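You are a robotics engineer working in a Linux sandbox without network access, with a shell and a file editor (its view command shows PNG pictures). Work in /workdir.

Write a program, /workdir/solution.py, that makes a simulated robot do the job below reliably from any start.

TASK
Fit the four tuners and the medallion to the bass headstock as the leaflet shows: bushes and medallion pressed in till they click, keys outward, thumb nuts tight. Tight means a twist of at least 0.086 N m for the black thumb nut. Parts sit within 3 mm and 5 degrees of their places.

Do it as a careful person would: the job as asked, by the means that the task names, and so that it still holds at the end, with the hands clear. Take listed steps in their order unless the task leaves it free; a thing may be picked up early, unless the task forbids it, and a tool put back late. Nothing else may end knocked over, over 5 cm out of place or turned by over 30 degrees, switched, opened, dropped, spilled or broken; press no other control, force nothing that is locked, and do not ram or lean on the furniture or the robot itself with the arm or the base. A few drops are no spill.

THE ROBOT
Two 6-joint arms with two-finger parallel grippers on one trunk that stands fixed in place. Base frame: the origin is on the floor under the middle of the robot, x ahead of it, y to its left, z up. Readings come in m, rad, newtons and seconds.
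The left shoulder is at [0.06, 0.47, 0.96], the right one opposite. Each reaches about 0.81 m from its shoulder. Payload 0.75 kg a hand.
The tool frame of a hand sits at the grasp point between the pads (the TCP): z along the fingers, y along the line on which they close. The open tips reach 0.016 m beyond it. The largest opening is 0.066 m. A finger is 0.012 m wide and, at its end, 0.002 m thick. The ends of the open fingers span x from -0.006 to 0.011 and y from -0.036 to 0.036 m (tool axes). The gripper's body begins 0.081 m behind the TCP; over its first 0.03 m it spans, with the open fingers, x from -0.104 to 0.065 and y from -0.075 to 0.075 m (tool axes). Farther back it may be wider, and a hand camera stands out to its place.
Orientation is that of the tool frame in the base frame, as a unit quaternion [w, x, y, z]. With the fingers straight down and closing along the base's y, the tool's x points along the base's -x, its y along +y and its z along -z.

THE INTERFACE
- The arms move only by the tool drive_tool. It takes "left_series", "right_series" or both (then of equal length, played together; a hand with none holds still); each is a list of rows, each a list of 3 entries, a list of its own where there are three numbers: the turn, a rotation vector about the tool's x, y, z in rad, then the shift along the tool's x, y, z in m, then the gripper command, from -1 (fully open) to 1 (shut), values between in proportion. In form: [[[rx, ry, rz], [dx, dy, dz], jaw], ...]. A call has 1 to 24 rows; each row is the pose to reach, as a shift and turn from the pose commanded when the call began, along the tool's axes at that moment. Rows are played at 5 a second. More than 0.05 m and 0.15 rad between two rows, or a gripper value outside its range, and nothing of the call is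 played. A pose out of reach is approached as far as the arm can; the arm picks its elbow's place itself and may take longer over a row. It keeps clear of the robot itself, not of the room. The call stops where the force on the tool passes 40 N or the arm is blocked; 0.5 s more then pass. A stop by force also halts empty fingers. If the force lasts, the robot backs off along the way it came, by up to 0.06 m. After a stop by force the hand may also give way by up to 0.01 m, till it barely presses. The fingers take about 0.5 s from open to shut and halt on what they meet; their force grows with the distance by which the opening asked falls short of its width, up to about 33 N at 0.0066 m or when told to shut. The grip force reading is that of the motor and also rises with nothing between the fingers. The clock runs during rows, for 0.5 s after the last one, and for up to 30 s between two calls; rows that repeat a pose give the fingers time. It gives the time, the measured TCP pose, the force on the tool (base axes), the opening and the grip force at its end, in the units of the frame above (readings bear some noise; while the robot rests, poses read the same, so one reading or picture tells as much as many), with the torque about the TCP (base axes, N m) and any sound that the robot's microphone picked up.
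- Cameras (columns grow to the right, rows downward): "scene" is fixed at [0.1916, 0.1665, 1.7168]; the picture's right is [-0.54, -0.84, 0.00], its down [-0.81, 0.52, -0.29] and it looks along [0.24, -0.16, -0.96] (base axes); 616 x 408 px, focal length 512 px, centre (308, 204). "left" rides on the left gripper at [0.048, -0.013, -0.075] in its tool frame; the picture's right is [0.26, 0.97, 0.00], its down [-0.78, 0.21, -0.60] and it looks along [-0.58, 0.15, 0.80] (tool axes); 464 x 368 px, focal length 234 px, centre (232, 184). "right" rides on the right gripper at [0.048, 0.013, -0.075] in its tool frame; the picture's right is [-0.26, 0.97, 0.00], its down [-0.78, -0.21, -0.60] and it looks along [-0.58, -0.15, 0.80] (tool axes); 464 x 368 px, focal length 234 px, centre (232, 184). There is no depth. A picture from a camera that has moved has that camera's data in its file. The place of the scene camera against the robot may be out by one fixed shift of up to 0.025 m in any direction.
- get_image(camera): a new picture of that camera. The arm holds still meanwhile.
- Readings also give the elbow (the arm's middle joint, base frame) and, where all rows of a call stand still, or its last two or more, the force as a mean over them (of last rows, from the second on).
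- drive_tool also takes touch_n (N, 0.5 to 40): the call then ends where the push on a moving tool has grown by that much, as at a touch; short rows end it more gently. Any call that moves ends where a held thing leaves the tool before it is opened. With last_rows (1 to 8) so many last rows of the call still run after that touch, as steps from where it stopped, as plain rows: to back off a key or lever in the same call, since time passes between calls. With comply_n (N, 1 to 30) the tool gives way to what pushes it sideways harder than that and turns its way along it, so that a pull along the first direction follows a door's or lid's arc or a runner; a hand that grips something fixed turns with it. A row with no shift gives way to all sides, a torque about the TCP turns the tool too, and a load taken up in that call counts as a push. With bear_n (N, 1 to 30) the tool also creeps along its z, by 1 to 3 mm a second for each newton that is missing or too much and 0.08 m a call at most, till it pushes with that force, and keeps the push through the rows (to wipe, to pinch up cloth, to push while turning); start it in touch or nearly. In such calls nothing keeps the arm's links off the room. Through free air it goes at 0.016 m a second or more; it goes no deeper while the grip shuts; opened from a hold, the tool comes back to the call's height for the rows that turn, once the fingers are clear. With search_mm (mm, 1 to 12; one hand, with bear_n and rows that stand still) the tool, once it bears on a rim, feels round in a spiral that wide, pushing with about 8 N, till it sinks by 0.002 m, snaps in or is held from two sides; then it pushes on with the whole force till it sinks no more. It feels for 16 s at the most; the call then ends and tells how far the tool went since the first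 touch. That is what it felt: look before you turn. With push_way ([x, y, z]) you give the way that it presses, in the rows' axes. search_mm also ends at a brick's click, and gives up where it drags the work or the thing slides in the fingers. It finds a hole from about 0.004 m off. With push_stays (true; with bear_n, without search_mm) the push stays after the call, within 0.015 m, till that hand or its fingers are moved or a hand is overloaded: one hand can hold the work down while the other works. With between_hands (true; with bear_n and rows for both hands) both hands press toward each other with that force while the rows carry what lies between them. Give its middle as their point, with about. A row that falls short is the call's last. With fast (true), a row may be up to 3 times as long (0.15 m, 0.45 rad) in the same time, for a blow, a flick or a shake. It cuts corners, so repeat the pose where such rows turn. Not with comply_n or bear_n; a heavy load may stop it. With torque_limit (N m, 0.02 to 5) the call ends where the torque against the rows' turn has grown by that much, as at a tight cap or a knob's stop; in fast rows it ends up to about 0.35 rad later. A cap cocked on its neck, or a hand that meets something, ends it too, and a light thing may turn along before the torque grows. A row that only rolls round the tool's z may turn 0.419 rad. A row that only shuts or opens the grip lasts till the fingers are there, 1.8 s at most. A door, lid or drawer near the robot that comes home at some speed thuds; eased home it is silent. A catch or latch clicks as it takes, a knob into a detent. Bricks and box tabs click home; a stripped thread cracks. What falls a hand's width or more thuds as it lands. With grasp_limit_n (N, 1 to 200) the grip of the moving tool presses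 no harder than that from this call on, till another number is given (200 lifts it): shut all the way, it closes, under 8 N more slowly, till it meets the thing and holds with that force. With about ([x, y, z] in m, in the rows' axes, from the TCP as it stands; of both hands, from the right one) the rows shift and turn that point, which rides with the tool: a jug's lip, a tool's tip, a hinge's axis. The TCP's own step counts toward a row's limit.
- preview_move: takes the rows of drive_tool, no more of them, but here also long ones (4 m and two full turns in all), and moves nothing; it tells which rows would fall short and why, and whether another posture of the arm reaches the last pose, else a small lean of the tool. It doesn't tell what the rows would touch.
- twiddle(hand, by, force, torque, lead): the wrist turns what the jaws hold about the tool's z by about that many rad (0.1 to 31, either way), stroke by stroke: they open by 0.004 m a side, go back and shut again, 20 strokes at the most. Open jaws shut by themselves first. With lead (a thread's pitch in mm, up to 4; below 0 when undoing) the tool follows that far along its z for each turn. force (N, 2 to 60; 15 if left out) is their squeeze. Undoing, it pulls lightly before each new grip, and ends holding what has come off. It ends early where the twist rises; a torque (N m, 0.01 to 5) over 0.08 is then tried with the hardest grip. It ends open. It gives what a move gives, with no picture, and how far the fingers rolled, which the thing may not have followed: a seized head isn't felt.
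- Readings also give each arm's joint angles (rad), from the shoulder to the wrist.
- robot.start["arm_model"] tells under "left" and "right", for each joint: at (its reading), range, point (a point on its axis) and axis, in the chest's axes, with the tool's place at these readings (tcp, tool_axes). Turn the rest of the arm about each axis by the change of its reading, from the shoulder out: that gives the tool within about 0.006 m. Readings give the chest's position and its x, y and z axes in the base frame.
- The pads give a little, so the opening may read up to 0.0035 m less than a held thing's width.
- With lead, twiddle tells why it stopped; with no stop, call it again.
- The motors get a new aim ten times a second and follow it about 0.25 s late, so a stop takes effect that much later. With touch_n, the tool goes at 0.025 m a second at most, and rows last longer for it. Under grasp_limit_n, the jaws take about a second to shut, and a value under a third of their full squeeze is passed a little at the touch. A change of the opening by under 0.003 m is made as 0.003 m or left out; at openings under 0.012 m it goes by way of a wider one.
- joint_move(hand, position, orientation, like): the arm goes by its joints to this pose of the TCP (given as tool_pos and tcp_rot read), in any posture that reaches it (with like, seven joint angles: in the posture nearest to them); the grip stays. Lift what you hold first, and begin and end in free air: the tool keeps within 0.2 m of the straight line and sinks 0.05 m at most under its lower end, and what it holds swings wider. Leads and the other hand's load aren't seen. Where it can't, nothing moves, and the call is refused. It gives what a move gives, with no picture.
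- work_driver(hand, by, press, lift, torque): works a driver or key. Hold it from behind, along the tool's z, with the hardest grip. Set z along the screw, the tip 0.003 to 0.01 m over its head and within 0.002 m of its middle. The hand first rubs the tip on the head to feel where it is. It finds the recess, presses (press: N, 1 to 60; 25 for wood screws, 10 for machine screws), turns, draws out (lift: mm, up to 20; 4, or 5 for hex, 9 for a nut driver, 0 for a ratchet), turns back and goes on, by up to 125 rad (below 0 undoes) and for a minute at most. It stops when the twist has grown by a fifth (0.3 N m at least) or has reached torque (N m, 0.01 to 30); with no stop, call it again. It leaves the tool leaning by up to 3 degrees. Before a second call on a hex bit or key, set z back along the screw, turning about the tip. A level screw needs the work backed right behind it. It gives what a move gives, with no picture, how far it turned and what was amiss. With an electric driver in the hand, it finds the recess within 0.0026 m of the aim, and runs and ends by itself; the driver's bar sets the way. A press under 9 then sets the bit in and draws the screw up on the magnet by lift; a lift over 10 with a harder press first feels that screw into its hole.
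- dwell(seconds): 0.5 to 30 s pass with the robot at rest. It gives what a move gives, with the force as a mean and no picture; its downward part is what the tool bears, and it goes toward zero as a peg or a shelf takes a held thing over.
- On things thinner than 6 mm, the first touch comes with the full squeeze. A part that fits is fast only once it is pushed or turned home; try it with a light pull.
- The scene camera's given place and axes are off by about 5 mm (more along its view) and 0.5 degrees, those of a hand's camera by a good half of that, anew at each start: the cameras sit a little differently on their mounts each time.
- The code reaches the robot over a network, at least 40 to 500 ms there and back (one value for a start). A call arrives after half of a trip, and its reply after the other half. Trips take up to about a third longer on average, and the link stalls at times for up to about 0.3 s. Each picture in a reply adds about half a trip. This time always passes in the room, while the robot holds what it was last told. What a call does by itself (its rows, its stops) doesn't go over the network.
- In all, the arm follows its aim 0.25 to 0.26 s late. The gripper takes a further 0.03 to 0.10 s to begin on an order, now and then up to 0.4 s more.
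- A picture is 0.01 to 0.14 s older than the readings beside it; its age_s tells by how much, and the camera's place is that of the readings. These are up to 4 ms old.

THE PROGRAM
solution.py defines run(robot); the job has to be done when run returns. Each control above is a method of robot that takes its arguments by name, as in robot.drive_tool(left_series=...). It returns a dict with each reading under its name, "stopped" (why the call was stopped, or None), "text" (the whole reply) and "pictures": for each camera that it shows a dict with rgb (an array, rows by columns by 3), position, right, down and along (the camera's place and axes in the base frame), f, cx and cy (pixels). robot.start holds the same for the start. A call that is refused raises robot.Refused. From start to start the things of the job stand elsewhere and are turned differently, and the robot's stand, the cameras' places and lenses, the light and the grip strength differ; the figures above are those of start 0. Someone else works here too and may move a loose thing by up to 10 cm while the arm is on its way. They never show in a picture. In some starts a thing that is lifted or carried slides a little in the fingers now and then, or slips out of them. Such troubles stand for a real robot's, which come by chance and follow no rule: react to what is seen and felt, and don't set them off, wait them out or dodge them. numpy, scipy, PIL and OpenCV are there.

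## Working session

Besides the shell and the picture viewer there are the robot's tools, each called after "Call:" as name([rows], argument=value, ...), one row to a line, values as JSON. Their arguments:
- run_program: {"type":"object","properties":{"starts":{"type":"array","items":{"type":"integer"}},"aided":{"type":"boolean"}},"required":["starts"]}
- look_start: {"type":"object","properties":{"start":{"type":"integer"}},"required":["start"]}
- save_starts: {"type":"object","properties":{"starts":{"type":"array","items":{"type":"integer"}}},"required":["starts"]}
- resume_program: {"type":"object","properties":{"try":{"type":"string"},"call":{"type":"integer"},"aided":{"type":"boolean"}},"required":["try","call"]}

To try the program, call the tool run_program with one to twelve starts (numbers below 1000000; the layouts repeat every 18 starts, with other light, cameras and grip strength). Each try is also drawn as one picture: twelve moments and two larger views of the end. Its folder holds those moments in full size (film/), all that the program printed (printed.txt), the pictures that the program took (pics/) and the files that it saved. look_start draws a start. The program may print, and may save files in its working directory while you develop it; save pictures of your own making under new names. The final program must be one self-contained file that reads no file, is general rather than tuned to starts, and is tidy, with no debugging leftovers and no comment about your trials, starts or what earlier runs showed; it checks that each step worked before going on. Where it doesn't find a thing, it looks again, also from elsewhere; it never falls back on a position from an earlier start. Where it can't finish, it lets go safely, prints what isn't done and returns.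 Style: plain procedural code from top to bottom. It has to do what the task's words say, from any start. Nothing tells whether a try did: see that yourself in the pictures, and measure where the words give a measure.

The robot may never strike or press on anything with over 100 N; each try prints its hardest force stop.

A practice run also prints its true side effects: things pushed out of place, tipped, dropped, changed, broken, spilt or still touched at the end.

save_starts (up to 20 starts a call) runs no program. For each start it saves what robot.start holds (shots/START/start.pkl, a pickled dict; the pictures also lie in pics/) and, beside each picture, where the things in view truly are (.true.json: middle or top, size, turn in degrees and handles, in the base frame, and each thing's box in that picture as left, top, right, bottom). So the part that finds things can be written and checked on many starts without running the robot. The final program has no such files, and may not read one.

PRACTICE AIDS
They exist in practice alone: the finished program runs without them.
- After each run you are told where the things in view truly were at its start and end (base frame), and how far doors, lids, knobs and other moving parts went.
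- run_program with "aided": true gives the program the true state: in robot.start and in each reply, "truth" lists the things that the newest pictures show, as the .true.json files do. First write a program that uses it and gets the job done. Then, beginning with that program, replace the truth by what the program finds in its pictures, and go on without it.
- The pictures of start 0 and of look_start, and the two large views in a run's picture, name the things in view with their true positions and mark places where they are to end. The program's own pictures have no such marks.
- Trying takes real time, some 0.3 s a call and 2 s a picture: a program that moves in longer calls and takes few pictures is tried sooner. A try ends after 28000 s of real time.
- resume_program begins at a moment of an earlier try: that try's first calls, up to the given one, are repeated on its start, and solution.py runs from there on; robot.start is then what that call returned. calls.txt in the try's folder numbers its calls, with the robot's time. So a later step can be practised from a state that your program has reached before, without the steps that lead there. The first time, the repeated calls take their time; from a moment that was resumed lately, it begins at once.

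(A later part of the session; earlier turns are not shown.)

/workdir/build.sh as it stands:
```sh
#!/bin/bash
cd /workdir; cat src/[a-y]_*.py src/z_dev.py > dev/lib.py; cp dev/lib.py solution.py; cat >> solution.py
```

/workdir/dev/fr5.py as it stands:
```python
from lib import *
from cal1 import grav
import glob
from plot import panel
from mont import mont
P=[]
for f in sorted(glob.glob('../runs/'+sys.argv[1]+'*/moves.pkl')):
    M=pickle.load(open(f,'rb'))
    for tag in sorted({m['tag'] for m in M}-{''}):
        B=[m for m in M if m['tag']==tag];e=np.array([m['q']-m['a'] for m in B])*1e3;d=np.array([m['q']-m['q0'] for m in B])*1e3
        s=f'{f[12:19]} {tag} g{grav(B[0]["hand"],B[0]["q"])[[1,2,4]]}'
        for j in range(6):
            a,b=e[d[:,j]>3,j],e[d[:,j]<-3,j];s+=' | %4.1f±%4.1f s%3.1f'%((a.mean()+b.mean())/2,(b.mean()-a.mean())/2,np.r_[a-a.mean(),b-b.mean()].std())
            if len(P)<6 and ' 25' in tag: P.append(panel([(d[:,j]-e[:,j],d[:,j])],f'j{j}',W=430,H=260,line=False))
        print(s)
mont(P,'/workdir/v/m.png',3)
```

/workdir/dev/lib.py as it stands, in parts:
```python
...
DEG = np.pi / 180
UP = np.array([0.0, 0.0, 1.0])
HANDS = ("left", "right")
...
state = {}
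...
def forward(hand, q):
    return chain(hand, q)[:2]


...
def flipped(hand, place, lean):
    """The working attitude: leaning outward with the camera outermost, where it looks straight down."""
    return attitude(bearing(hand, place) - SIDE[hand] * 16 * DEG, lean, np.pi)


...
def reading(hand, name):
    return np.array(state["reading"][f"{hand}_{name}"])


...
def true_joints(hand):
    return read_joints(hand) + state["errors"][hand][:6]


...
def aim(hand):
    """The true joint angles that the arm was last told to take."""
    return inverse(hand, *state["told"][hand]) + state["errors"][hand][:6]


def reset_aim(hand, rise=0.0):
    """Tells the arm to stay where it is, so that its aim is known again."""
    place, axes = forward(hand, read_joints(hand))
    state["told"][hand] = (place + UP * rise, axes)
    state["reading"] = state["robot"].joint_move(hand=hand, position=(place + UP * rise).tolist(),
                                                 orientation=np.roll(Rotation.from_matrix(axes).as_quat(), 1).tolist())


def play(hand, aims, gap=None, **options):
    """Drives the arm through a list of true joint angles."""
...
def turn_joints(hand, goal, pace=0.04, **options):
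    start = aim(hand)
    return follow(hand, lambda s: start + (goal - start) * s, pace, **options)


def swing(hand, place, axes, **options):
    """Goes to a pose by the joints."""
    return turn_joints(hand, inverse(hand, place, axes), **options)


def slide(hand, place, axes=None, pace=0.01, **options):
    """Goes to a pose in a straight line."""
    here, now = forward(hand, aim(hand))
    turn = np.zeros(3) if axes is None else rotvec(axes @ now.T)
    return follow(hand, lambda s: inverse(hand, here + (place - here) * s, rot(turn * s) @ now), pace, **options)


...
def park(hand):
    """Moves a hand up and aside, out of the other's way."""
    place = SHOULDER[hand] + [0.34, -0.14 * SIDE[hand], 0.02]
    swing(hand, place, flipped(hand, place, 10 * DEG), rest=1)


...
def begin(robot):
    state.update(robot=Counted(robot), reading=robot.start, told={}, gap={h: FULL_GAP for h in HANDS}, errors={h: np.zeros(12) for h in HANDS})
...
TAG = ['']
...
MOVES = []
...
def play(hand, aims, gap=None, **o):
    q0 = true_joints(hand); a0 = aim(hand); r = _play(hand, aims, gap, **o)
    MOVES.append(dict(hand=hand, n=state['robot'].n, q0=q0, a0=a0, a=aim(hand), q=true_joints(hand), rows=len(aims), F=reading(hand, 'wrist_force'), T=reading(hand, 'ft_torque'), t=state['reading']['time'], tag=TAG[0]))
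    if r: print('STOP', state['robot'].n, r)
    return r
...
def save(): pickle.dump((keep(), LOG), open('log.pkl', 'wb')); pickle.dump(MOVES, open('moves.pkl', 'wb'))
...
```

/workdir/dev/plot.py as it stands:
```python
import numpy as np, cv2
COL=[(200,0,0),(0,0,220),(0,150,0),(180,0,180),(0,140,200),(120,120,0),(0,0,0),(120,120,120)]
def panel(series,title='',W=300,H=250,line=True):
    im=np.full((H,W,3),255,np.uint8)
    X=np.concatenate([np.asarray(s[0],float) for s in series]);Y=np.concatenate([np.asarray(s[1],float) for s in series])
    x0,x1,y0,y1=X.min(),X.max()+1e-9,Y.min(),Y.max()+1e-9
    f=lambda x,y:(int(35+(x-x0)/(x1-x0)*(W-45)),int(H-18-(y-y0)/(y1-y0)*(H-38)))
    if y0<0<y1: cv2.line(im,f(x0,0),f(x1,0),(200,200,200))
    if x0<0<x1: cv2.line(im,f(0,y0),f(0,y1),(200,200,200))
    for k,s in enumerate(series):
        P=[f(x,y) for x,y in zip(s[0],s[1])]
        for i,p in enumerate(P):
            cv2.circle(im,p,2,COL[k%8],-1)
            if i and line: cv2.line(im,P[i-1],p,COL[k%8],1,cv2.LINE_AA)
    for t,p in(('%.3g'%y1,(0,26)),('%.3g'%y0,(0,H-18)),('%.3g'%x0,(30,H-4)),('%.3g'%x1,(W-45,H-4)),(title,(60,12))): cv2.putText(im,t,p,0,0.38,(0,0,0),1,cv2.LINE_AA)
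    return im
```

View /workdir/v/m.png

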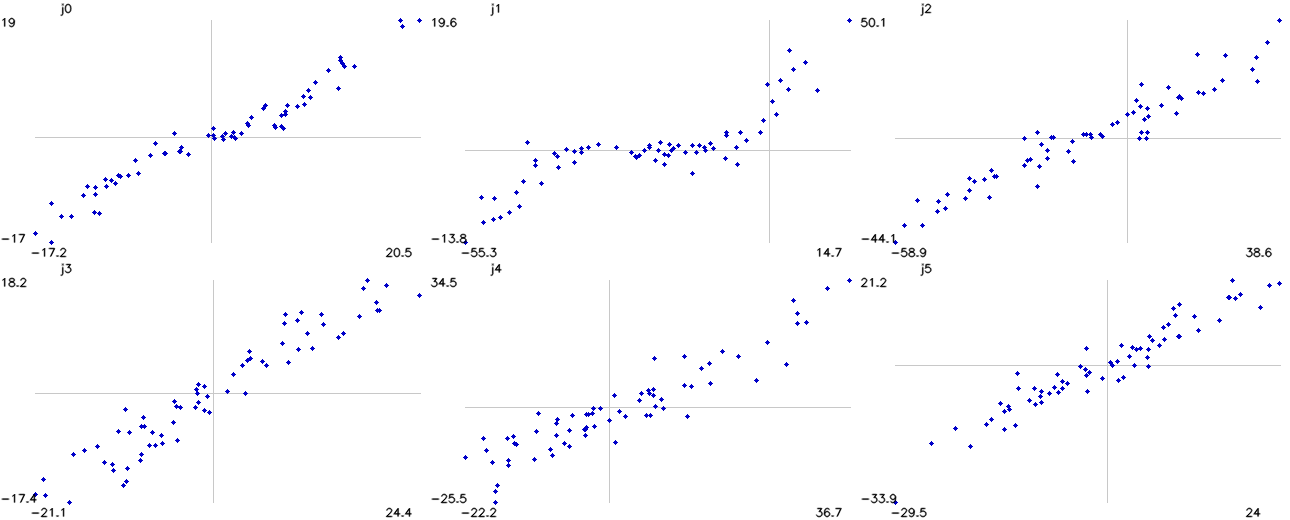

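```bash
cd /workdir; ./build.sh <<'E'
def jmove(h,q):
    q0=true_joints(h);a0=aim(h)
    place,axes=forward(h,q-state['errors'][h][:6]);state['told'][h]=(place,axes)
    state["reading"] = state["robot"].joint_move(hand=h, position=place.tolist(),orientation=np.roll(Rotation.from_matrix(axes).as_quat(), 1).tolist())
    MOVES.append(dict(hand=h, n=state['robot'].n, q0=q0, a0=a0, a=aim(h), q=true_joints(h), rows=0, F=reading(h, 'wrist_force'), T=reading(h, 'ft_torque'), t=state['reading']['time'], tag=TAG[0]))
def run(robot):
    begin(robot);rng=np.random.default_rng(0)
    for h in HANDS: reset_aim(h);park(h)
    h='left';p=np.array([0.53,0.06,0.86]);R=flipped(h,p,22*DEG);swing(h,p+UP*0.03,R);slide(h,p,R);q0=aim(h)
    for mode in ('joint','plain','rest','fast','touch','slow'):
        TAG[0]='';jmove(h,q0);TAG[0]=mode+' 25'
        for k in range(60):
            q=q0+rng.uniform(-1,1,6)*[12,36,28,14,20,14]*1e-3
            if mode=='joint': jmove(h,q)
            if mode=='plain': play(h,[q])
            if mode=='rest': play(h,[q]*5)
            if mode=='fast': play(h,[q],fast=True)
            if mode=='touch': play(h,[q],touch_n=39)
            if mode=='slow': turn_joints(h,q,0.003)
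    save()
E
sed -i "s/runs\/014\*/runs\/'+sys.argv[1]+'*/" dev/fr5.py
```

```text
(no output)
```

Call:
run_program(starts=[0])

```text
start 0: the program crashed; ended at 140 s after 144 calls; force stops 0; side effects: none; picture: runs/015_start0/film.png
truly, at the start (base frame, m): tuner plate middle [0.455, 0.162, 0.746], turned -78.0 degrees; geared string post middle [0.441, -0.069, 0.769], turned -90.0 degrees; tuner plate middle [0.424, 0.283, 0.746], turned -104.0 degrees; geared string post middle [0.441, -0.123, 0.769], turned -90.0 degrees; tuner plate middle [0.574, 0.18, 0.746], turned -75.0 degrees; geared string post middle [0.441, -0.177, 0.769], turned -90.0 degrees; tuner plate middle [0.565, 0.317, 0.746], turned -90.0 degrees; geared string post middle [0.441, -0.231, 0.769], turned -90.0 degrees; brass bush middle [0.361, 0.18, 0.757], turned -90.0 degrees; black thumb nut middle [0.361, -0.07, 0.766], turned -90.0 degrees; brass bush middle [0.371, 0.113, 0.757], turned -92.0 degrees; black thumb nut middle [0.361, -0.12, 0.766], turned -90.0 degrees; brass bush middle [0.35, 0.067, 0.757], turned -94.0 degrees; black thumb nut middle [0.361, -0.17, 0.766], turned -90.0 degrees; brass bush middle [0.361, 0.03, 0.757], turned -90.0 degrees; black thumb nut middle [0.361, -0.22, 0.766], turned -90.0 degrees
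truly, at the end (base frame, m): tuner plate middle [0.455, 0.162, 0.746], turned -78.0 degrees; geared string post middle [0.441, -0.069, 0.769], turned -90.0 degrees; tuner plate middle [0.424, 0.283, 0.746], turned -104.0 degrees; geared string post middle [0.441, -0.123, 0.769], turned -90.0 degrees; tuner plate middle [0.574, 0.18, 0.746], turned -75.0 degrees; geared string post middle [0.441, -0.177, 0.769], turned -90.0 degrees; tuner plate middle [0.565, 0.317, 0.746], turned -90.0 degrees; geared string post middle [0.441, -0.231, 0.769], turned -90.0 degrees; brass bush middle [0.361, 0.18, 0.757], turned -90.0 degrees; black thumb nut middle [0.361, -0.07, 0.766], turned -90.0 degrees; brass bush middle [0.371, 0.113, 0.757], turned -92.0 degrees; black thumb nut middle [0.361, -0.12, 0.766], turned -90.0 degrees; brass bush middle [0.35, 0.067, 0.757], turned -94.0 degrees; black thumb nut middle [0.361, -0.17, 0.766], turned -90.0 degrees; brass bush middle [0.361, 0.03, 0.757], turned -90.0 degrees; black thumb nut middle [0.361, -0.22, 0.766], turned -90.0 degrees
Traceback (most recent call last):
  File "solution.py", line 745, in run
    if mode=='rest': play(h,[q]*5)
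                     ~~~~^^^^^^^^^
  File "solution.py", line 701, in play
    q0 = true_joints(hand); a0 = aim(hand); r = _play(hand, aims, gap, **o)
                                                ~~~~~^^^^^^^^^^^^^^^^^^^^^^
  File "solution.py", line 147, in play
    state["reading"] = state["robot"].drive_tool(**{f"{hand}_series": rows}, **options)
                       ~~~~~~~~~~~~~~~~~~~~~~~~~^^^^^^^^^^^^^^^^^^^^^^^^^^^^^^^^^^^^^^^
  File "solution.py", line 686, in call
    r = getattr(s.robot, name)(**k); s.n += 1
Refused: row 1 steps farther than a row can; nothing moved
```

```bash
cd /workdir/dev; python3 fr5.py 015
```

```text
Traceback (most recent call last):
  File "/workdir/dev/fr5.py", line 16, in <module>
    mont(P,'/workdir/v/m.png',3)
    ~~~~^^^^^^^^^^^^^^^^^^^^^^^^
  File "/workdir/dev/mont.py", line 10, in mont
    H=max(i.shape[0] for i in ims);W=max(i.shape[1] for i in ims)
ValueError: max() iterable argument is empty
```

```bash
cd /workdir; ls; ls src dev runs; wc -l src/*; cat build.sh
```

```text
build.sh
dev
pics
runs
shots
solution.py
src
start0
v
dev:
base.py
cal1.pkl
cal1.py
cal2.pkl
cal2.py
cal3.py
cal3_dir.pkl
cal3_gain.pkl
cal3_none.pkl
cal3_sg.pkl
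cal4.py
cal4h.py
cal5.pkl
cal5.py
cal5h.py
cal6.py
cal7.py
dir.txt
fg1.py
fg2.py
fr1.py
fr2.py
fr3.py
fr4.py
fr5.py
gain.txt
geo.py
kin0.py
lib.py
mont.py
none.txt
o1.py
o2.py
outline.npy
plot.py
s2.py
s3.py
sg.txt
sysid.py
t1.py
t2.py
v.py
vis.py
x_bush.py

runs:
002_start13
003_start0
004_start1
004_start2
005_start1
006_start1
007_start0
007_start1
007_start8
008_start0
008_start8
009_start0
010_start0
010_start1
010_start10
010_start2
010_start4
010_start8
011_start0
012_start0
013_start0
014_start0
014_start1
014_start2
015_start0

src:
a_kin.py
b_move.py
c_see.py
d_cal.py
e_survey.py
f_skill.py
z_dev.py
   97 src/a_kin.py
  103 src/b_move.py
  178 src/c_see.py
  138 src/d_cal.py
  133 src/e_survey.py
   27 src/f_skill.py
   53 src/z_dev.py
  729 total
#!/bin/bash
cd /workdir; cat src/[a-y]_*.py src/z_dev.py > dev/lib.py; cp dev/lib.py solution.py; cat >> solution.py
```

```bash
cd /workdir; cat src/a_kin.py src/b_move.py
```

```text
"""Fits the bushes, tuner plates, thumb nuts, string posts and the medallion to the bass headstock."""
import cv2
import numpy as np
from scipy.interpolate import CubicSpline
from scipy.spatial.transform import Rotation

MM = 0.001
DEG = np.pi / 180
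UP = np.array([0.0, 0.0, 1.0])
HANDS = ("left", "right")

# ---------------------------------------------------------------- the arms

SHOULDER = {"left": np.array([0.06, 0.47, 0.96]), "right": np.array([0.06, -0.47, 0.96])}
SIDE = {"left": 1, "right": -1}
JOINT_SIGNS = {"left": np.array([-1, 1, 1, -1, 1, -1]), "right": np.ones(6)}
UPPER_ARM = np.array([0.0595, 0.0, 0.3])
FOREARM = 0.3
HAND_LENGTH = 0.1997
REACH = 0.592
FULL_GAP = 0.066
FLIP = 165 * DEG

state = {}


def rot_y(angle):
    c, s = np.cos(angle), np.sin(angle)
    return np.array([[c, 0, s], [0, 1, 0], [-s, 0, c]])


def rot_z(angle):
    c, s = np.cos(angle), np.sin(angle)
    return np.array([[c, -s, 0], [s, c, 0], [0, 0, 1]])


def rot(vector):
    return cv2.Rodrigues(np.array(vector, float))[0]


def rotvec(matrix):
    return Rotation.from_matrix(matrix).as_rotvec()


def norm(vector):
    return np.linalg.norm(vector, axis=-1)


def wrap(angle):
    return (angle + np.pi) % (2 * np.pi) - np.pi


def chain(hand, q):
    """The TCP's place and axes at the joint angles q, and its Jacobian."""
    frames = [rot_z(q[0])]
    for turn, angle in zip((rot_y, rot_y, rot_z, rot_y, rot_z), q[1:]):
        frames.append(frames[-1] @ turn(angle))
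    elbow = SHOULDER[hand] + frames[1] @ UPPER_ARM
    wrist = elbow + frames[2][:, 2] * FOREARM
    place = wrist + frames[5][:, 2] * HAND_LENGTH
    axes = np.array([frame[:, k] for frame, k in zip(frames, (2, 1, 1, 2, 1, 2))])
    pivots = np.array([SHOULDER[hand], SHOULDER[hand], elbow, wrist, wrist, wrist])
    return place, frames[5], np.vstack([np.cross(axes, place - pivots).T, axes.T])


def forward(hand, q):
    return chain(hand, q)[:2]


def wrist_of(hand, place, axes):
    return place - axes[:, 2] * HAND_LENGTH - SHOULDER[hand]


def inverse(hand, place, axes):
    wrist = wrist_of(hand, place, axes)
    upper, crank = norm(UPPER_ARM), np.arctan2(UPPER_ARM[0], UPPER_ARM[2])
    bend = np.arccos(np.clip((wrist @ wrist - upper**2 - FOREARM**2) / (2 * upper * FOREARM), -1, 1))
    waist = np.arctan2(wrist[1], wrist[0])
    lift = (np.arctan2(norm(wrist[:2]), wrist[2]) - crank
            - np.arctan2(FOREARM * np.sin(bend), upper + FOREARM * np.cos(bend)))
    m = (rot_z(waist) @ rot_y(lift + bend + crank)).T @ axes
    return np.array([waist, lift, bend + crank, np.arctan2(m[1, 2], m[0, 2]),
                     np.arccos(np.clip(m[2, 2], -1, 1)), np.arctan2(m[2, 1], -m[2, 0])])


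def bearing(hand, place):
    return np.arctan2(place[1] - SHOULDER[hand][1], place[0] - SHOULDER[hand][0])


def attitude(heading, lean, roll):
    """Tool axes: fingers down, leaning by lean toward heading, rolled about themselves."""
    return rot_z(heading) @ rot_y(np.pi - lean) @ rot_z(roll)


def flipped(hand, place, lean):
    """The working attitude: leaning outward with the camera outermost, where it looks straight down."""
    return attitude(bearing(hand, place) - SIDE[hand] * 16 * DEG, lean, np.pi)


# ---------------------------------------------------------------- moving

def reading(hand, name):
    return np.array(state["reading"][f"{hand}_{name}"])


def read_joints(hand):
    """The joint angles, refined by the finer reading of the TCP's pose."""
    q = np.delete(reading(hand, "joint angles"), 2) * JOINT_SIGNS[hand]
    place, axes, jacobian = chain(hand, q)
    read_axes = Rotation.from_quat(np.roll(reading(hand, "tcp_rot"), -1)).as_matrix()
    miss = np.r_[reading(hand, "tool_pos") - place, rotvec(read_axes @ axes.T)]
    weighted = jacobian.T * np.repeat([100, 1], 3)
    return q + np.linalg.solve(weighted @ jacobian + np.eye(6), weighted @ miss)


def true_joints(hand):
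    return read_joints(hand) + state["errors"][hand][:6]


def tool(hand):
    """Where the TCP truly is."""
    return forward(hand, true_joints(hand))


def aim(hand):
    """The true joint angles that the arm was last told to take."""
    return inverse(hand, *state["told"][hand]) + state["errors"][hand][:6]


def reset_aim(hand, rise=0.0):
    """Tells the arm to stay where it is, so that its aim is known again."""
    place, axes = forward(hand, read_joints(hand))
    state["told"][hand] = (place + UP * rise, axes)
    state["reading"] = state["robot"].joint_move(hand=hand, position=(place + UP * rise).tolist(),
                                                 orientation=np.roll(Rotation.from_matrix(axes).as_quat(), 1).tolist())


def play(hand, aims, gap=None, **options):
    """Drives the arm through a list of true joint angles."""
    if gap is not None:
        state["gap"][hand] = gap
    jaw = float(np.clip(1 - 2 * state["gap"][hand] / FULL_GAP, -1, 1))
    poses = [forward(hand, q - state["errors"][hand][:6]) for q in aims]
    for first in range(0, len(poses), 24):
        (start, frame), batch = state["told"][hand], poses[first:first + 24]
        rows = [[rotvec(frame.T @ axes).tolist(), (frame.T @ (place - start)).tolist(), jaw] for place, axes in batch]
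        state["reading"] = state["robot"].drive_tool(**{f"{hand}_series": rows}, **options)
        state["told"][hand] = batch[-1]
        if state["reading"]["stopped"]:
            break
    return state["reading"]["stopped"]


def follow(hand, path, pace, rest=0, **options):
    """Follows path, which gives true joint angles for 0 to 1, in rows no longer than pace."""
    count = 1
    while True:
        aims = [path(s) for s in np.linspace(0, 1, count + 1)]
        poses = [forward(hand, q) for q in aims]
        need = max(max(norm(a[0] - b[0]) / pace, norm(rotvec(a[1].T @ b[1])) / 0.13)
                   for a, b in zip(poses, poses[1:]))
        if need <= 1:
            return play(hand, aims[1:] + aims[-1:] * rest, **options)
        count = max(count + 1, int(count * need))


def turn_joints(hand, goal, pace=0.04, **options):
    start = aim(hand)
    return follow(hand, lambda s: start + (goal - start) * s, pace, **options)


def swing(hand, place, axes, **options):
    """Goes to a pose by the joints."""
    return turn_joints(hand, inverse(hand, place, axes), **options)


def slide(hand, place, axes=None, pace=0.01, **options):
    """Goes to a pose in a straight line."""
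    here, now = forward(hand, aim(hand))
    turn = np.zeros(3) if axes is None else rotvec(axes @ now.T)
    return follow(hand, lambda s: inverse(hand, here + (place - here) * s, rot(turn * s) @ now), pace, **options)


def set_gap(hand, gap, **options):
    play(hand, [aim(hand)], gap, **options)
    return float(reading(hand, "finger_gap"))


def nudge(hand, shift, point, **options):
    """Shifts a point of the tool a little by the shoulder and the wrist alone, which sideways step the finest."""
    _, axes, jacobian = chain(hand, true_joints(hand))
    moves = jacobian[:3] + np.cross(jacobian[3:].T, axes @ point).T
    change = np.zeros(6)
    used = [1, 3, 4, 5]
    change[used] = np.linalg.solve(np.vstack([moves, jacobian[5]])[:, used], np.r_[shift, 0])
    return turn_joints(hand, aim(hand) + change, 0.003, **options)


def shift(hand, by, pace=0.004, **options):
    return slide(hand, forward(hand, aim(hand))[0] + by, None, pace, **options)
```

```bash
cd /workdir; cat src/c_see.py src/d_cal.py
```

```text
# ---------------------------------------------------------------- shapes
# A shape is a list of edge points, each with its outward normal, its tangent and the colour
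# in which the inside exceeds the outside. A thing's pose is x, y, z and its turn about the vertical.

BRIGHT = np.array([0.4, 0.5, 0.1])
DARK = -BRIGHT
BLUISH = np.array([-0.6, 0.0, 1.0])
ANY = np.zeros(3)


def curve(points, tangents, z, tint):
    """A level outline in mm, running anticlockwise round its inside."""
    tangents = np.c_[tangents / norm(tangents)[:, None], np.zeros(len(points))]
    points = np.c_[points, np.full(len(points), z)] * MM
    return np.stack([points, np.cross(tangents, UP), tangents, np.tile(tint, (len(points), 1))], 1)


def ring(radius, tint, centre=(0, 0), z=0, count=32):
    angles = np.arange(count) * 2 * np.pi / count
    spokes = np.c_[np.cos(angles), np.sin(angles)]
    return curve(centre + spokes * radius, spokes[:, ::-1] * [-1, 1] * radius, z, tint)


def line(a, b, tint, z=0, count=12):
    return curve(np.linspace(a, b, count), np.tile(np.subtract(b, a), (count, 1)), z, tint)


def smooth_outline(points, tint):
    lengths = np.r_[0, np.cumsum(norm(np.diff(points, axis=0)))]
    spline, along = CubicSpline(lengths, points), np.arange(2, lengths[-1] - 2, 3)
    return curve(spline(along), spline(along, 1), 0, tint)


def placed(shape, origin, axes):
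    result = shape.copy()
    result[:, :3] = shape[:, :3] @ axes.T
    result[:, 0] += origin
    return result


def posed(shape, pose):
    return placed(shape, pose[:3], rot_z(pose[3]))


def spot_on(pose, x, y, z=0):
    """The place of a thing's point, given in mm along its own axes."""
    return pose[:3] + rot_z(pose[3]) @ [x, y, z] * MM


HOLES = np.array([[21, 25], [21, -45], [-21, 45], [-21, -25]])
HOLE_RADIUS = 8.85
MEDALLION_HOLE = np.array([0, -87])
HEAD_OUTLINE = smooth_outline([
    (-21, -104.2), (-22.7, -93.9), (-26.5, -86.5), (-33.8, -80.1), (-38.7, -72.5), (-41.1, -62.5), (-41.9, -50),
    (-42.4, -25), (-42.6, 0), (-42.6, 30), (-42.9, 50), (-43, 60), (-42.3, 68.8), (-39.7, 76.2), (-34.5, 80.8),
    (-26.3, 82.5), (-15.1, 80.7), (-3.7, 80.2), (6.2, 81.8), (16.2, 83.6), (27.5, 82.4), (34.4, 79.8), (39.6, 74.9),
    (42.1, 68.7), (43.1, 60), (42.9, 50), (42.6, 30), (42.6, 0), (42.6, -25), (42.3, -50), (41.6, -62.5),
    (38.9, -72.8), (33.2, -81), (26.4, -87), (22.6, -94), (20.9, -104.2)], BRIGHT)
BARE_HEAD = np.concatenate([HEAD_OUTLINE, ring(2.8, DARK, MEDALLION_HOLE, count=12)]
                           + [ring(HOLE_RADIUS, DARK, hole) for hole in HOLES])

FINGER_EDGES = [((8.8, 3.38, 13.18), (14.98, 16.34, -16.9), 20),
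                ((-2.61, 0.39, 11.63), (-24.25, 6.45, -46.97), 28),
                ((5.8, 0.04, 15.9), (1.26, 0.03, 15.7), 4)]
FINGER_BODIES = [[(8.2, 0, 16), (8.2, 2.2, 16), (-1.2, 0, 16), (-28, 7.5, -57), (20, 5.4, -38), (19.5, 25.8, -39),
                  (20, 34, -57), (20, 7, -57)],
                 [(x, y, z) for y in (6, 24.5) for x, z in ((20, -37), (26, -42), (29.6, -47.5), (29.5, -53), (15, -75))]]


def finger_shape(gap):
    rows = []
    for side in (1, -1):
        for a, b, count in FINGER_EDGES:
            for point in np.linspace(a, b, count):
                rows.append([(point + [0, gap / 2 / MM, 0]) * MM, point - [3, 4, -15], np.subtract(b, a), DARK]
                            * np.array([[1, side, 1]] * 3 + [[1, 1, 1]]))
    rows = np.array(rows)
    rows[:, 1:3] /= norm(rows[:, 1:3])[..., None]
    return rows


# ---------------------------------------------------------------- pictures

def mount(hand):
    """The place and axes of a hand's camera in the tool frame."""
    errors = state["errors"][hand]
    along = np.array([-0.5766, 0.1545 * SIDE[hand], 0.8023])
    right = np.cross(along, UP) / norm(along[:2])
    return ([0.048, -0.0128 * SIDE[hand], -0.075] + errors[6:9],
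            rot(errors[9:]) @ np.array([right, np.cross(along, right), along]).T)


def take(hand):
    picture = state["robot"].get_image(camera=hand)["pictures"][hand]
    return {"hand": hand, "q": read_joints(hand), "gap": float(reading(hand, "finger_gap")), "slack": np.zeros(6),
            "rgb": cv2.GaussianBlur(np.asarray(picture["rgb"], np.float32), (0, 0), 0.7),
            "f": picture["f"], "centre": np.array([picture["cx"], picture["cy"]]) - 0.5}


def shot_chain(shot):
    return chain(shot["hand"], shot["q"] + state["errors"][shot["hand"]][:6] + shot["slack"])


def camera(shot):
    place, axes, _ = shot_chain(shot)
    offset, turn = mount(shot["hand"])
    return place + axes @ offset, axes @ turn


def project(shot, eye, points):
    seen = (points - eye[0]) @ eye[1]
    return seen[..., :2] / np.maximum(seen[..., 2:], 0.004) * shot["f"] + shot["centre"]


def on_level(shot, pixels, z):
    """Where the rays through some pixels meet the height z."""
    origin, axes = camera(shot)
    rays = np.c_[(pixels - shot["centre"]) / shot["f"], np.ones(len(pixels))] @ axes.T
    return origin + rays * (z - origin[2]) / np.minimum(rays[:, 2:], -0.05)


def sample(image, pixels, how=cv2.INTER_LINEAR):
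    return cv2.remap(image, pixels.astype(np.float32), None, how)


def clear_view(shot):
    """A mask of the pixels that the fingers leave free."""
    free = np.ones(shot["rgb"].shape[:2], np.uint8)
    for side in (1, -1):
        for body in FINGER_BODIES:
            corners = (np.array(body) * MM + [0, shot["gap"] / 2, 0]) * [1, side, 1]
            pixels = project(shot, mount(shot["hand"]), corners)
            cv2.fillConvexPoly(free, cv2.convexHull(pixels.round().astype(np.int32)), 0)
    return cv2.erode(free, np.ones((5, 5), np.uint8), borderValue=0)


def outline_pixels(shot, eye, shape):
    """A shape's points in a picture, with their outward normals there."""
    pixels = project(shot, eye, shape[:, 0])
    across = (project(shot, eye, shape[:, 0] + shape[:, 2] * 1e-4) - pixels)[:, ::-1] * [1, -1]
    outward = project(shot, eye, shape[:, 0] + shape[:, 1] * 1e-4) - pixels
    return pixels, across * (np.sign(np.sum(across * outward, 1)) / (norm(across) + 1e-12))[:, None]


def trace(shot, eye, shape, reach, free):
    """Seeks each point's edge within reach pixels: gives the points found, their pixels and their normals."""
    pixels, normals = outline_pixels(shot, eye, shape)
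    steps = np.arange(-reach - 1, reach + 1.01, 0.25)
    grid = pixels[:, None] + normals[:, None] * steps[:, None]
    colours = sample(shot["rgb"], grid, cv2.INTER_CUBIC)
    drop = colours[:, :-6] - colours[:, 6:]
    tints = shape[:, 3]
    strength = np.where(tints.any(1)[:, None], np.einsum("nsc,nc->ns", drop, tints), norm(drop) * 0.6)
    peak = strength[:, 1:-1].argmax(1) + 1
    before, best, after = (strength[np.arange(len(peak)), peak + k] for k in (-1, 0, 1))
    shift = steps[peak + 3] + 0.125 * (before - after) / np.minimum(before - 2 * best + after, -1e-9)
    found = (best >= before) & (best >= after) & (best > 6) & sample(free, grid, cv2.INTER_NEAREST).all(1)
    return found, (pixels + normals * shift[:, None])[found], normals[found]


def misfit(shot, eye, points, pixels, normals):
    """How far points lie off their edges, in pixels, and how that grows as they shift."""
    seen = (points - eye[0]) @ eye[1]
    slope = np.c_[normals, -np.sum(normals * seen[:, :2], 1) / seen[:, 2]] * shot["f"] / seen[:, 2:]
    return np.sum((project(shot, eye, points) - pixels) * normals, 1), slope @ eye[1].T


def about(origin, points, slope):
    """How the misfit grows as the points shift together and turn about origin."""
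    return np.c_[slope, np.cross(points - origin, slope)]


def trust(miss):
    """Weights that leave stray edges out of a fit."""
    scale = max(0.3, 2 * np.median(abs(miss))) if len(miss) else 1
    return 4 / (1 + (miss / scale)**2)


# ---------------------------------------------------------------- calibration

def calibrate_mount(hand, shots):
    """Finds how the camera sits on the hand from the outline of the fingers."""
    errors = state["errors"][hand]
    errors[6:] = 0
    first = shots[0]
    shape, eye = finger_shape(first["gap"]), mount(hand)
    normals = outline_pixels(first, eye, shape)[1] * 3
    shifts = np.mgrid[-11:12, -10:11, -14:15].reshape(3, -1).T * MM
    pixels = project(first, eye, shape[:, 0] - shifts[:, None])
    light = np.log(first["rgb"] @ BRIGHT + 10)
    contrast = sample(light, pixels + normals) - sample(light, pixels - normals)
    errors[6:9] = shifts[np.clip(contrast, 0, 0.9).sum(1).argmax()]
    doubt = np.repeat([0.005, 0.005], 3)**-2.0
    inside = cv2.erode(np.ones(light.shape, np.uint8), np.ones((5, 5)), borderValue=0)
    for reach in (7, 5, 3, 2, 2):
        matrix, pull, eye = np.diag(doubt), doubt * errors[6:], mount(hand)
        for shot in shots:
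            shape = finger_shape(shot["gap"])
            found, pixels, normals = trace(shot, eye, shape, reach, inside)
            miss, slope = misfit(shot, eye, shape[found, 0], pixels, normals)
            rows = -about(eye[0], shape[found, 0], slope)
            matrix += rows.T * trust(miss) @ rows
            pull += rows.T * trust(miss) @ miss
        errors[6:] -= np.linalg.solve(matrix, pull)


def dark_spots(shot):
    """The centres and radii, in pixels, of round dark spots on a light ground."""
    grey = shot["rgb"][..., :2].mean(2)
    ground = cv2.morphologyEx(grey, cv2.MORPH_CLOSE, np.ones((41, 41), np.uint8))
    spots = []
    for level in (0.62, 0.72, 0.52, 0.8):
        for contour in cv2.findContours((grey < level * ground).astype(np.uint8), cv2.RETR_LIST, cv2.CHAIN_APPROX_NONE)[0]:
            if 18 <= len(contour) <= 160 and cv2.contourArea(contour, True) < 0:
                (x, y), (narrow, wide), _ = cv2.fitEllipse(contour)
                is_round = narrow > 0.5 * wide and abs(cv2.contourArea(contour) / (np.pi * narrow * wide / 4) - 1) < 0.04
                if is_round and all(np.hypot(x - a, y - b) > r for a, b, r in spots):
                    spots.append((x, y, wide / 2))
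    return np.array(spots).reshape(-1, 3)


def spot_head(shot):
    """Finds the headstock by the pattern of its four holes: gives its pose and the holes' pixels, or None."""
    spots, eye = dark_spots(shot), camera(shot)
    flat = (on_level(shot, spots[:, :2], eye[0][2] - 1) - eye[0])[:, :2] @ [1, 1j]
    pattern = HOLES @ [1, 1j] * MM
    best, best_cost = None, np.inf
    for i, j in np.argwhere(~np.eye(len(spots), dtype=bool)):
        factor, middle = (flat[i] - flat[j]) / (pattern[1] - pattern[2]), (flat[i] + flat[j]) / 2
        drop = 1 / abs(factor)
        gaps = abs((middle + factor * pattern)[:, None] - flat) * drop
        if gaps.min(1).max() > 7 * MM:
            continue
        pose = np.r_[eye[0] + drop * np.array([middle.real, middle.imag, -1]), np.angle(factor)]
        holes = spots[gaps.argmin(1)]
        depths = (np.array([spot_on(pose, *hole) for hole in HOLES]) - eye[0]) @ eye[1][:, 2]
        if abs(holes[:, 2] * depths / shot["f"] / MM / HOLE_RADIUS - 1.03).max() > 0.3:
            continue
        probes = np.array([[spot_on(pose, x, y) for x in range(-12, 13, 4)] for y in (0, -100, 100)])
        face, neck, beyond = np.median(sample(shot["rgb"], project(shot, eye, probes)), 1)
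        cost = gaps.min(1).max() / MM + (norm(neck - face) - norm(beyond - face)) / 10
        if cost < best_cost:
            best, best_cost = (pose, holes[:, :2]), cost
    return best


def adjust(shots):
    """Fits the joints' errors and the headstock's pose to all that the shots show of the headstock."""
    head = state["head"]
    doubt = np.r_[np.tile([1, 1, 1, 3, 3, 3], 2) * DEG, 1, 1, 1, 1]**-2.0
    slack_doubt = (np.repeat([0.05, 0.15], 3) * DEG)**-2.0
    for _ in range(4):
        matrix = np.diag(doubt)
        pull = doubt * np.r_[state["errors"]["left"][:6], state["errors"]["right"][:6], np.zeros(4)]
        own_fits = []
        for shot in shots:
            marks, pixels, normals = shot["marks"]
            points = head[:3] + marks @ rot_z(head[3]).T
            place, _, jacobian = shot_chain(shot)
            miss, slope = misfit(shot, camera(shot), points, pixels, normals)
            weights = trust(miss)
            own = -about(place, points, slope) @ jacobian
            rows = np.c_[own * (shot["hand"] == "left"), own * (shot["hand"] == "right"),
                         about(head[:3], points, slope)[:, [0, 1, 2, 5]]]
            own_matrix = own.T * weights @ own + np.diag(slack_doubt)
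            link = own.T * weights @ rows
            own_step = np.linalg.solve(own_matrix, own.T * weights @ miss + slack_doubt * shot["slack"])
            own_link = np.linalg.solve(own_matrix, link)
            matrix += rows.T * weights @ rows - link.T @ own_link
            pull += rows.T * weights @ miss - link.T @ own_step
            own_fits.append((own_step, own_link))
            shot["miss"] = miss
        step = -np.linalg.solve(matrix, pull)
        state["errors"]["left"][:6] += step[:6]
        state["errors"]["right"][:6] += step[6:12]
        head += step[12:]
        for shot, (own_step, own_link) in zip(shots, own_fits):
            shot["slack"] -= own_step + own_link @ step


def match_holes(shot):
    """Pairs the holes, where they are expected but for a common shift, with dark spots."""
    spots, eye = dark_spots(shot), camera(shot)
    places = np.array([spot_on(state["head"], *hole) for hole in HOLES])
    expected = project(shot, eye, places)
    radii = HOLE_RADIUS * MM * shot["f"] / ((places - eye[0]) @ eye[1][:, 2])
    shifts = spots[:, :2] - expected[:, None]
    alike = (abs(spots[:, 2] / radii[:, None] - 1.03) < 0.3) & (norm(shifts) < 50)
    pairings = [np.argwhere(alike & (norm(shifts - shift) < 0.8 * radii[:, None])) for shift in shifts[alike]]
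    pairs = max(pairings, key=len, default=np.zeros((0, 2), int))
    return pairs[:, 0], spots[pairs[:, 1], :2]


def mark_holes(shot):
    """Notes where a shot shows the headstock's holes; tells whether it does."""
    sighting = spot_head(shot)
    if sighting and norm(sighting[0][:3] - state.setdefault("head", sighting[0])[:3]) < 0.08:
        pose, pixels = sighting
        holes = np.arange(4)[::1 if abs(wrap(pose[3] - state["head"][3])) < np.pi / 2 else -1]
    elif "head" in state:
        holes, pixels = match_holes(shot)
    else:
        return False
    marks = np.c_[HOLES * MM, np.zeros(4)][holes]
    shot["marks"] = (np.repeat(marks, 2, 0), np.repeat(pixels, 2, 0), np.tile(np.eye(2), (len(holes), 1)))
    return len(holes) >= 3


def calibrate_arms(shots):
    for reach in (8, 4, 2, 2):
        for shot in shots:
            found, pixels, normals = trace(shot, camera(shot), posed(BARE_HEAD, state["head"]), reach, clear_view(shot))
            shot["marks"] = (BARE_HEAD[found, 0], pixels, normals)
        adjust(shots)
```

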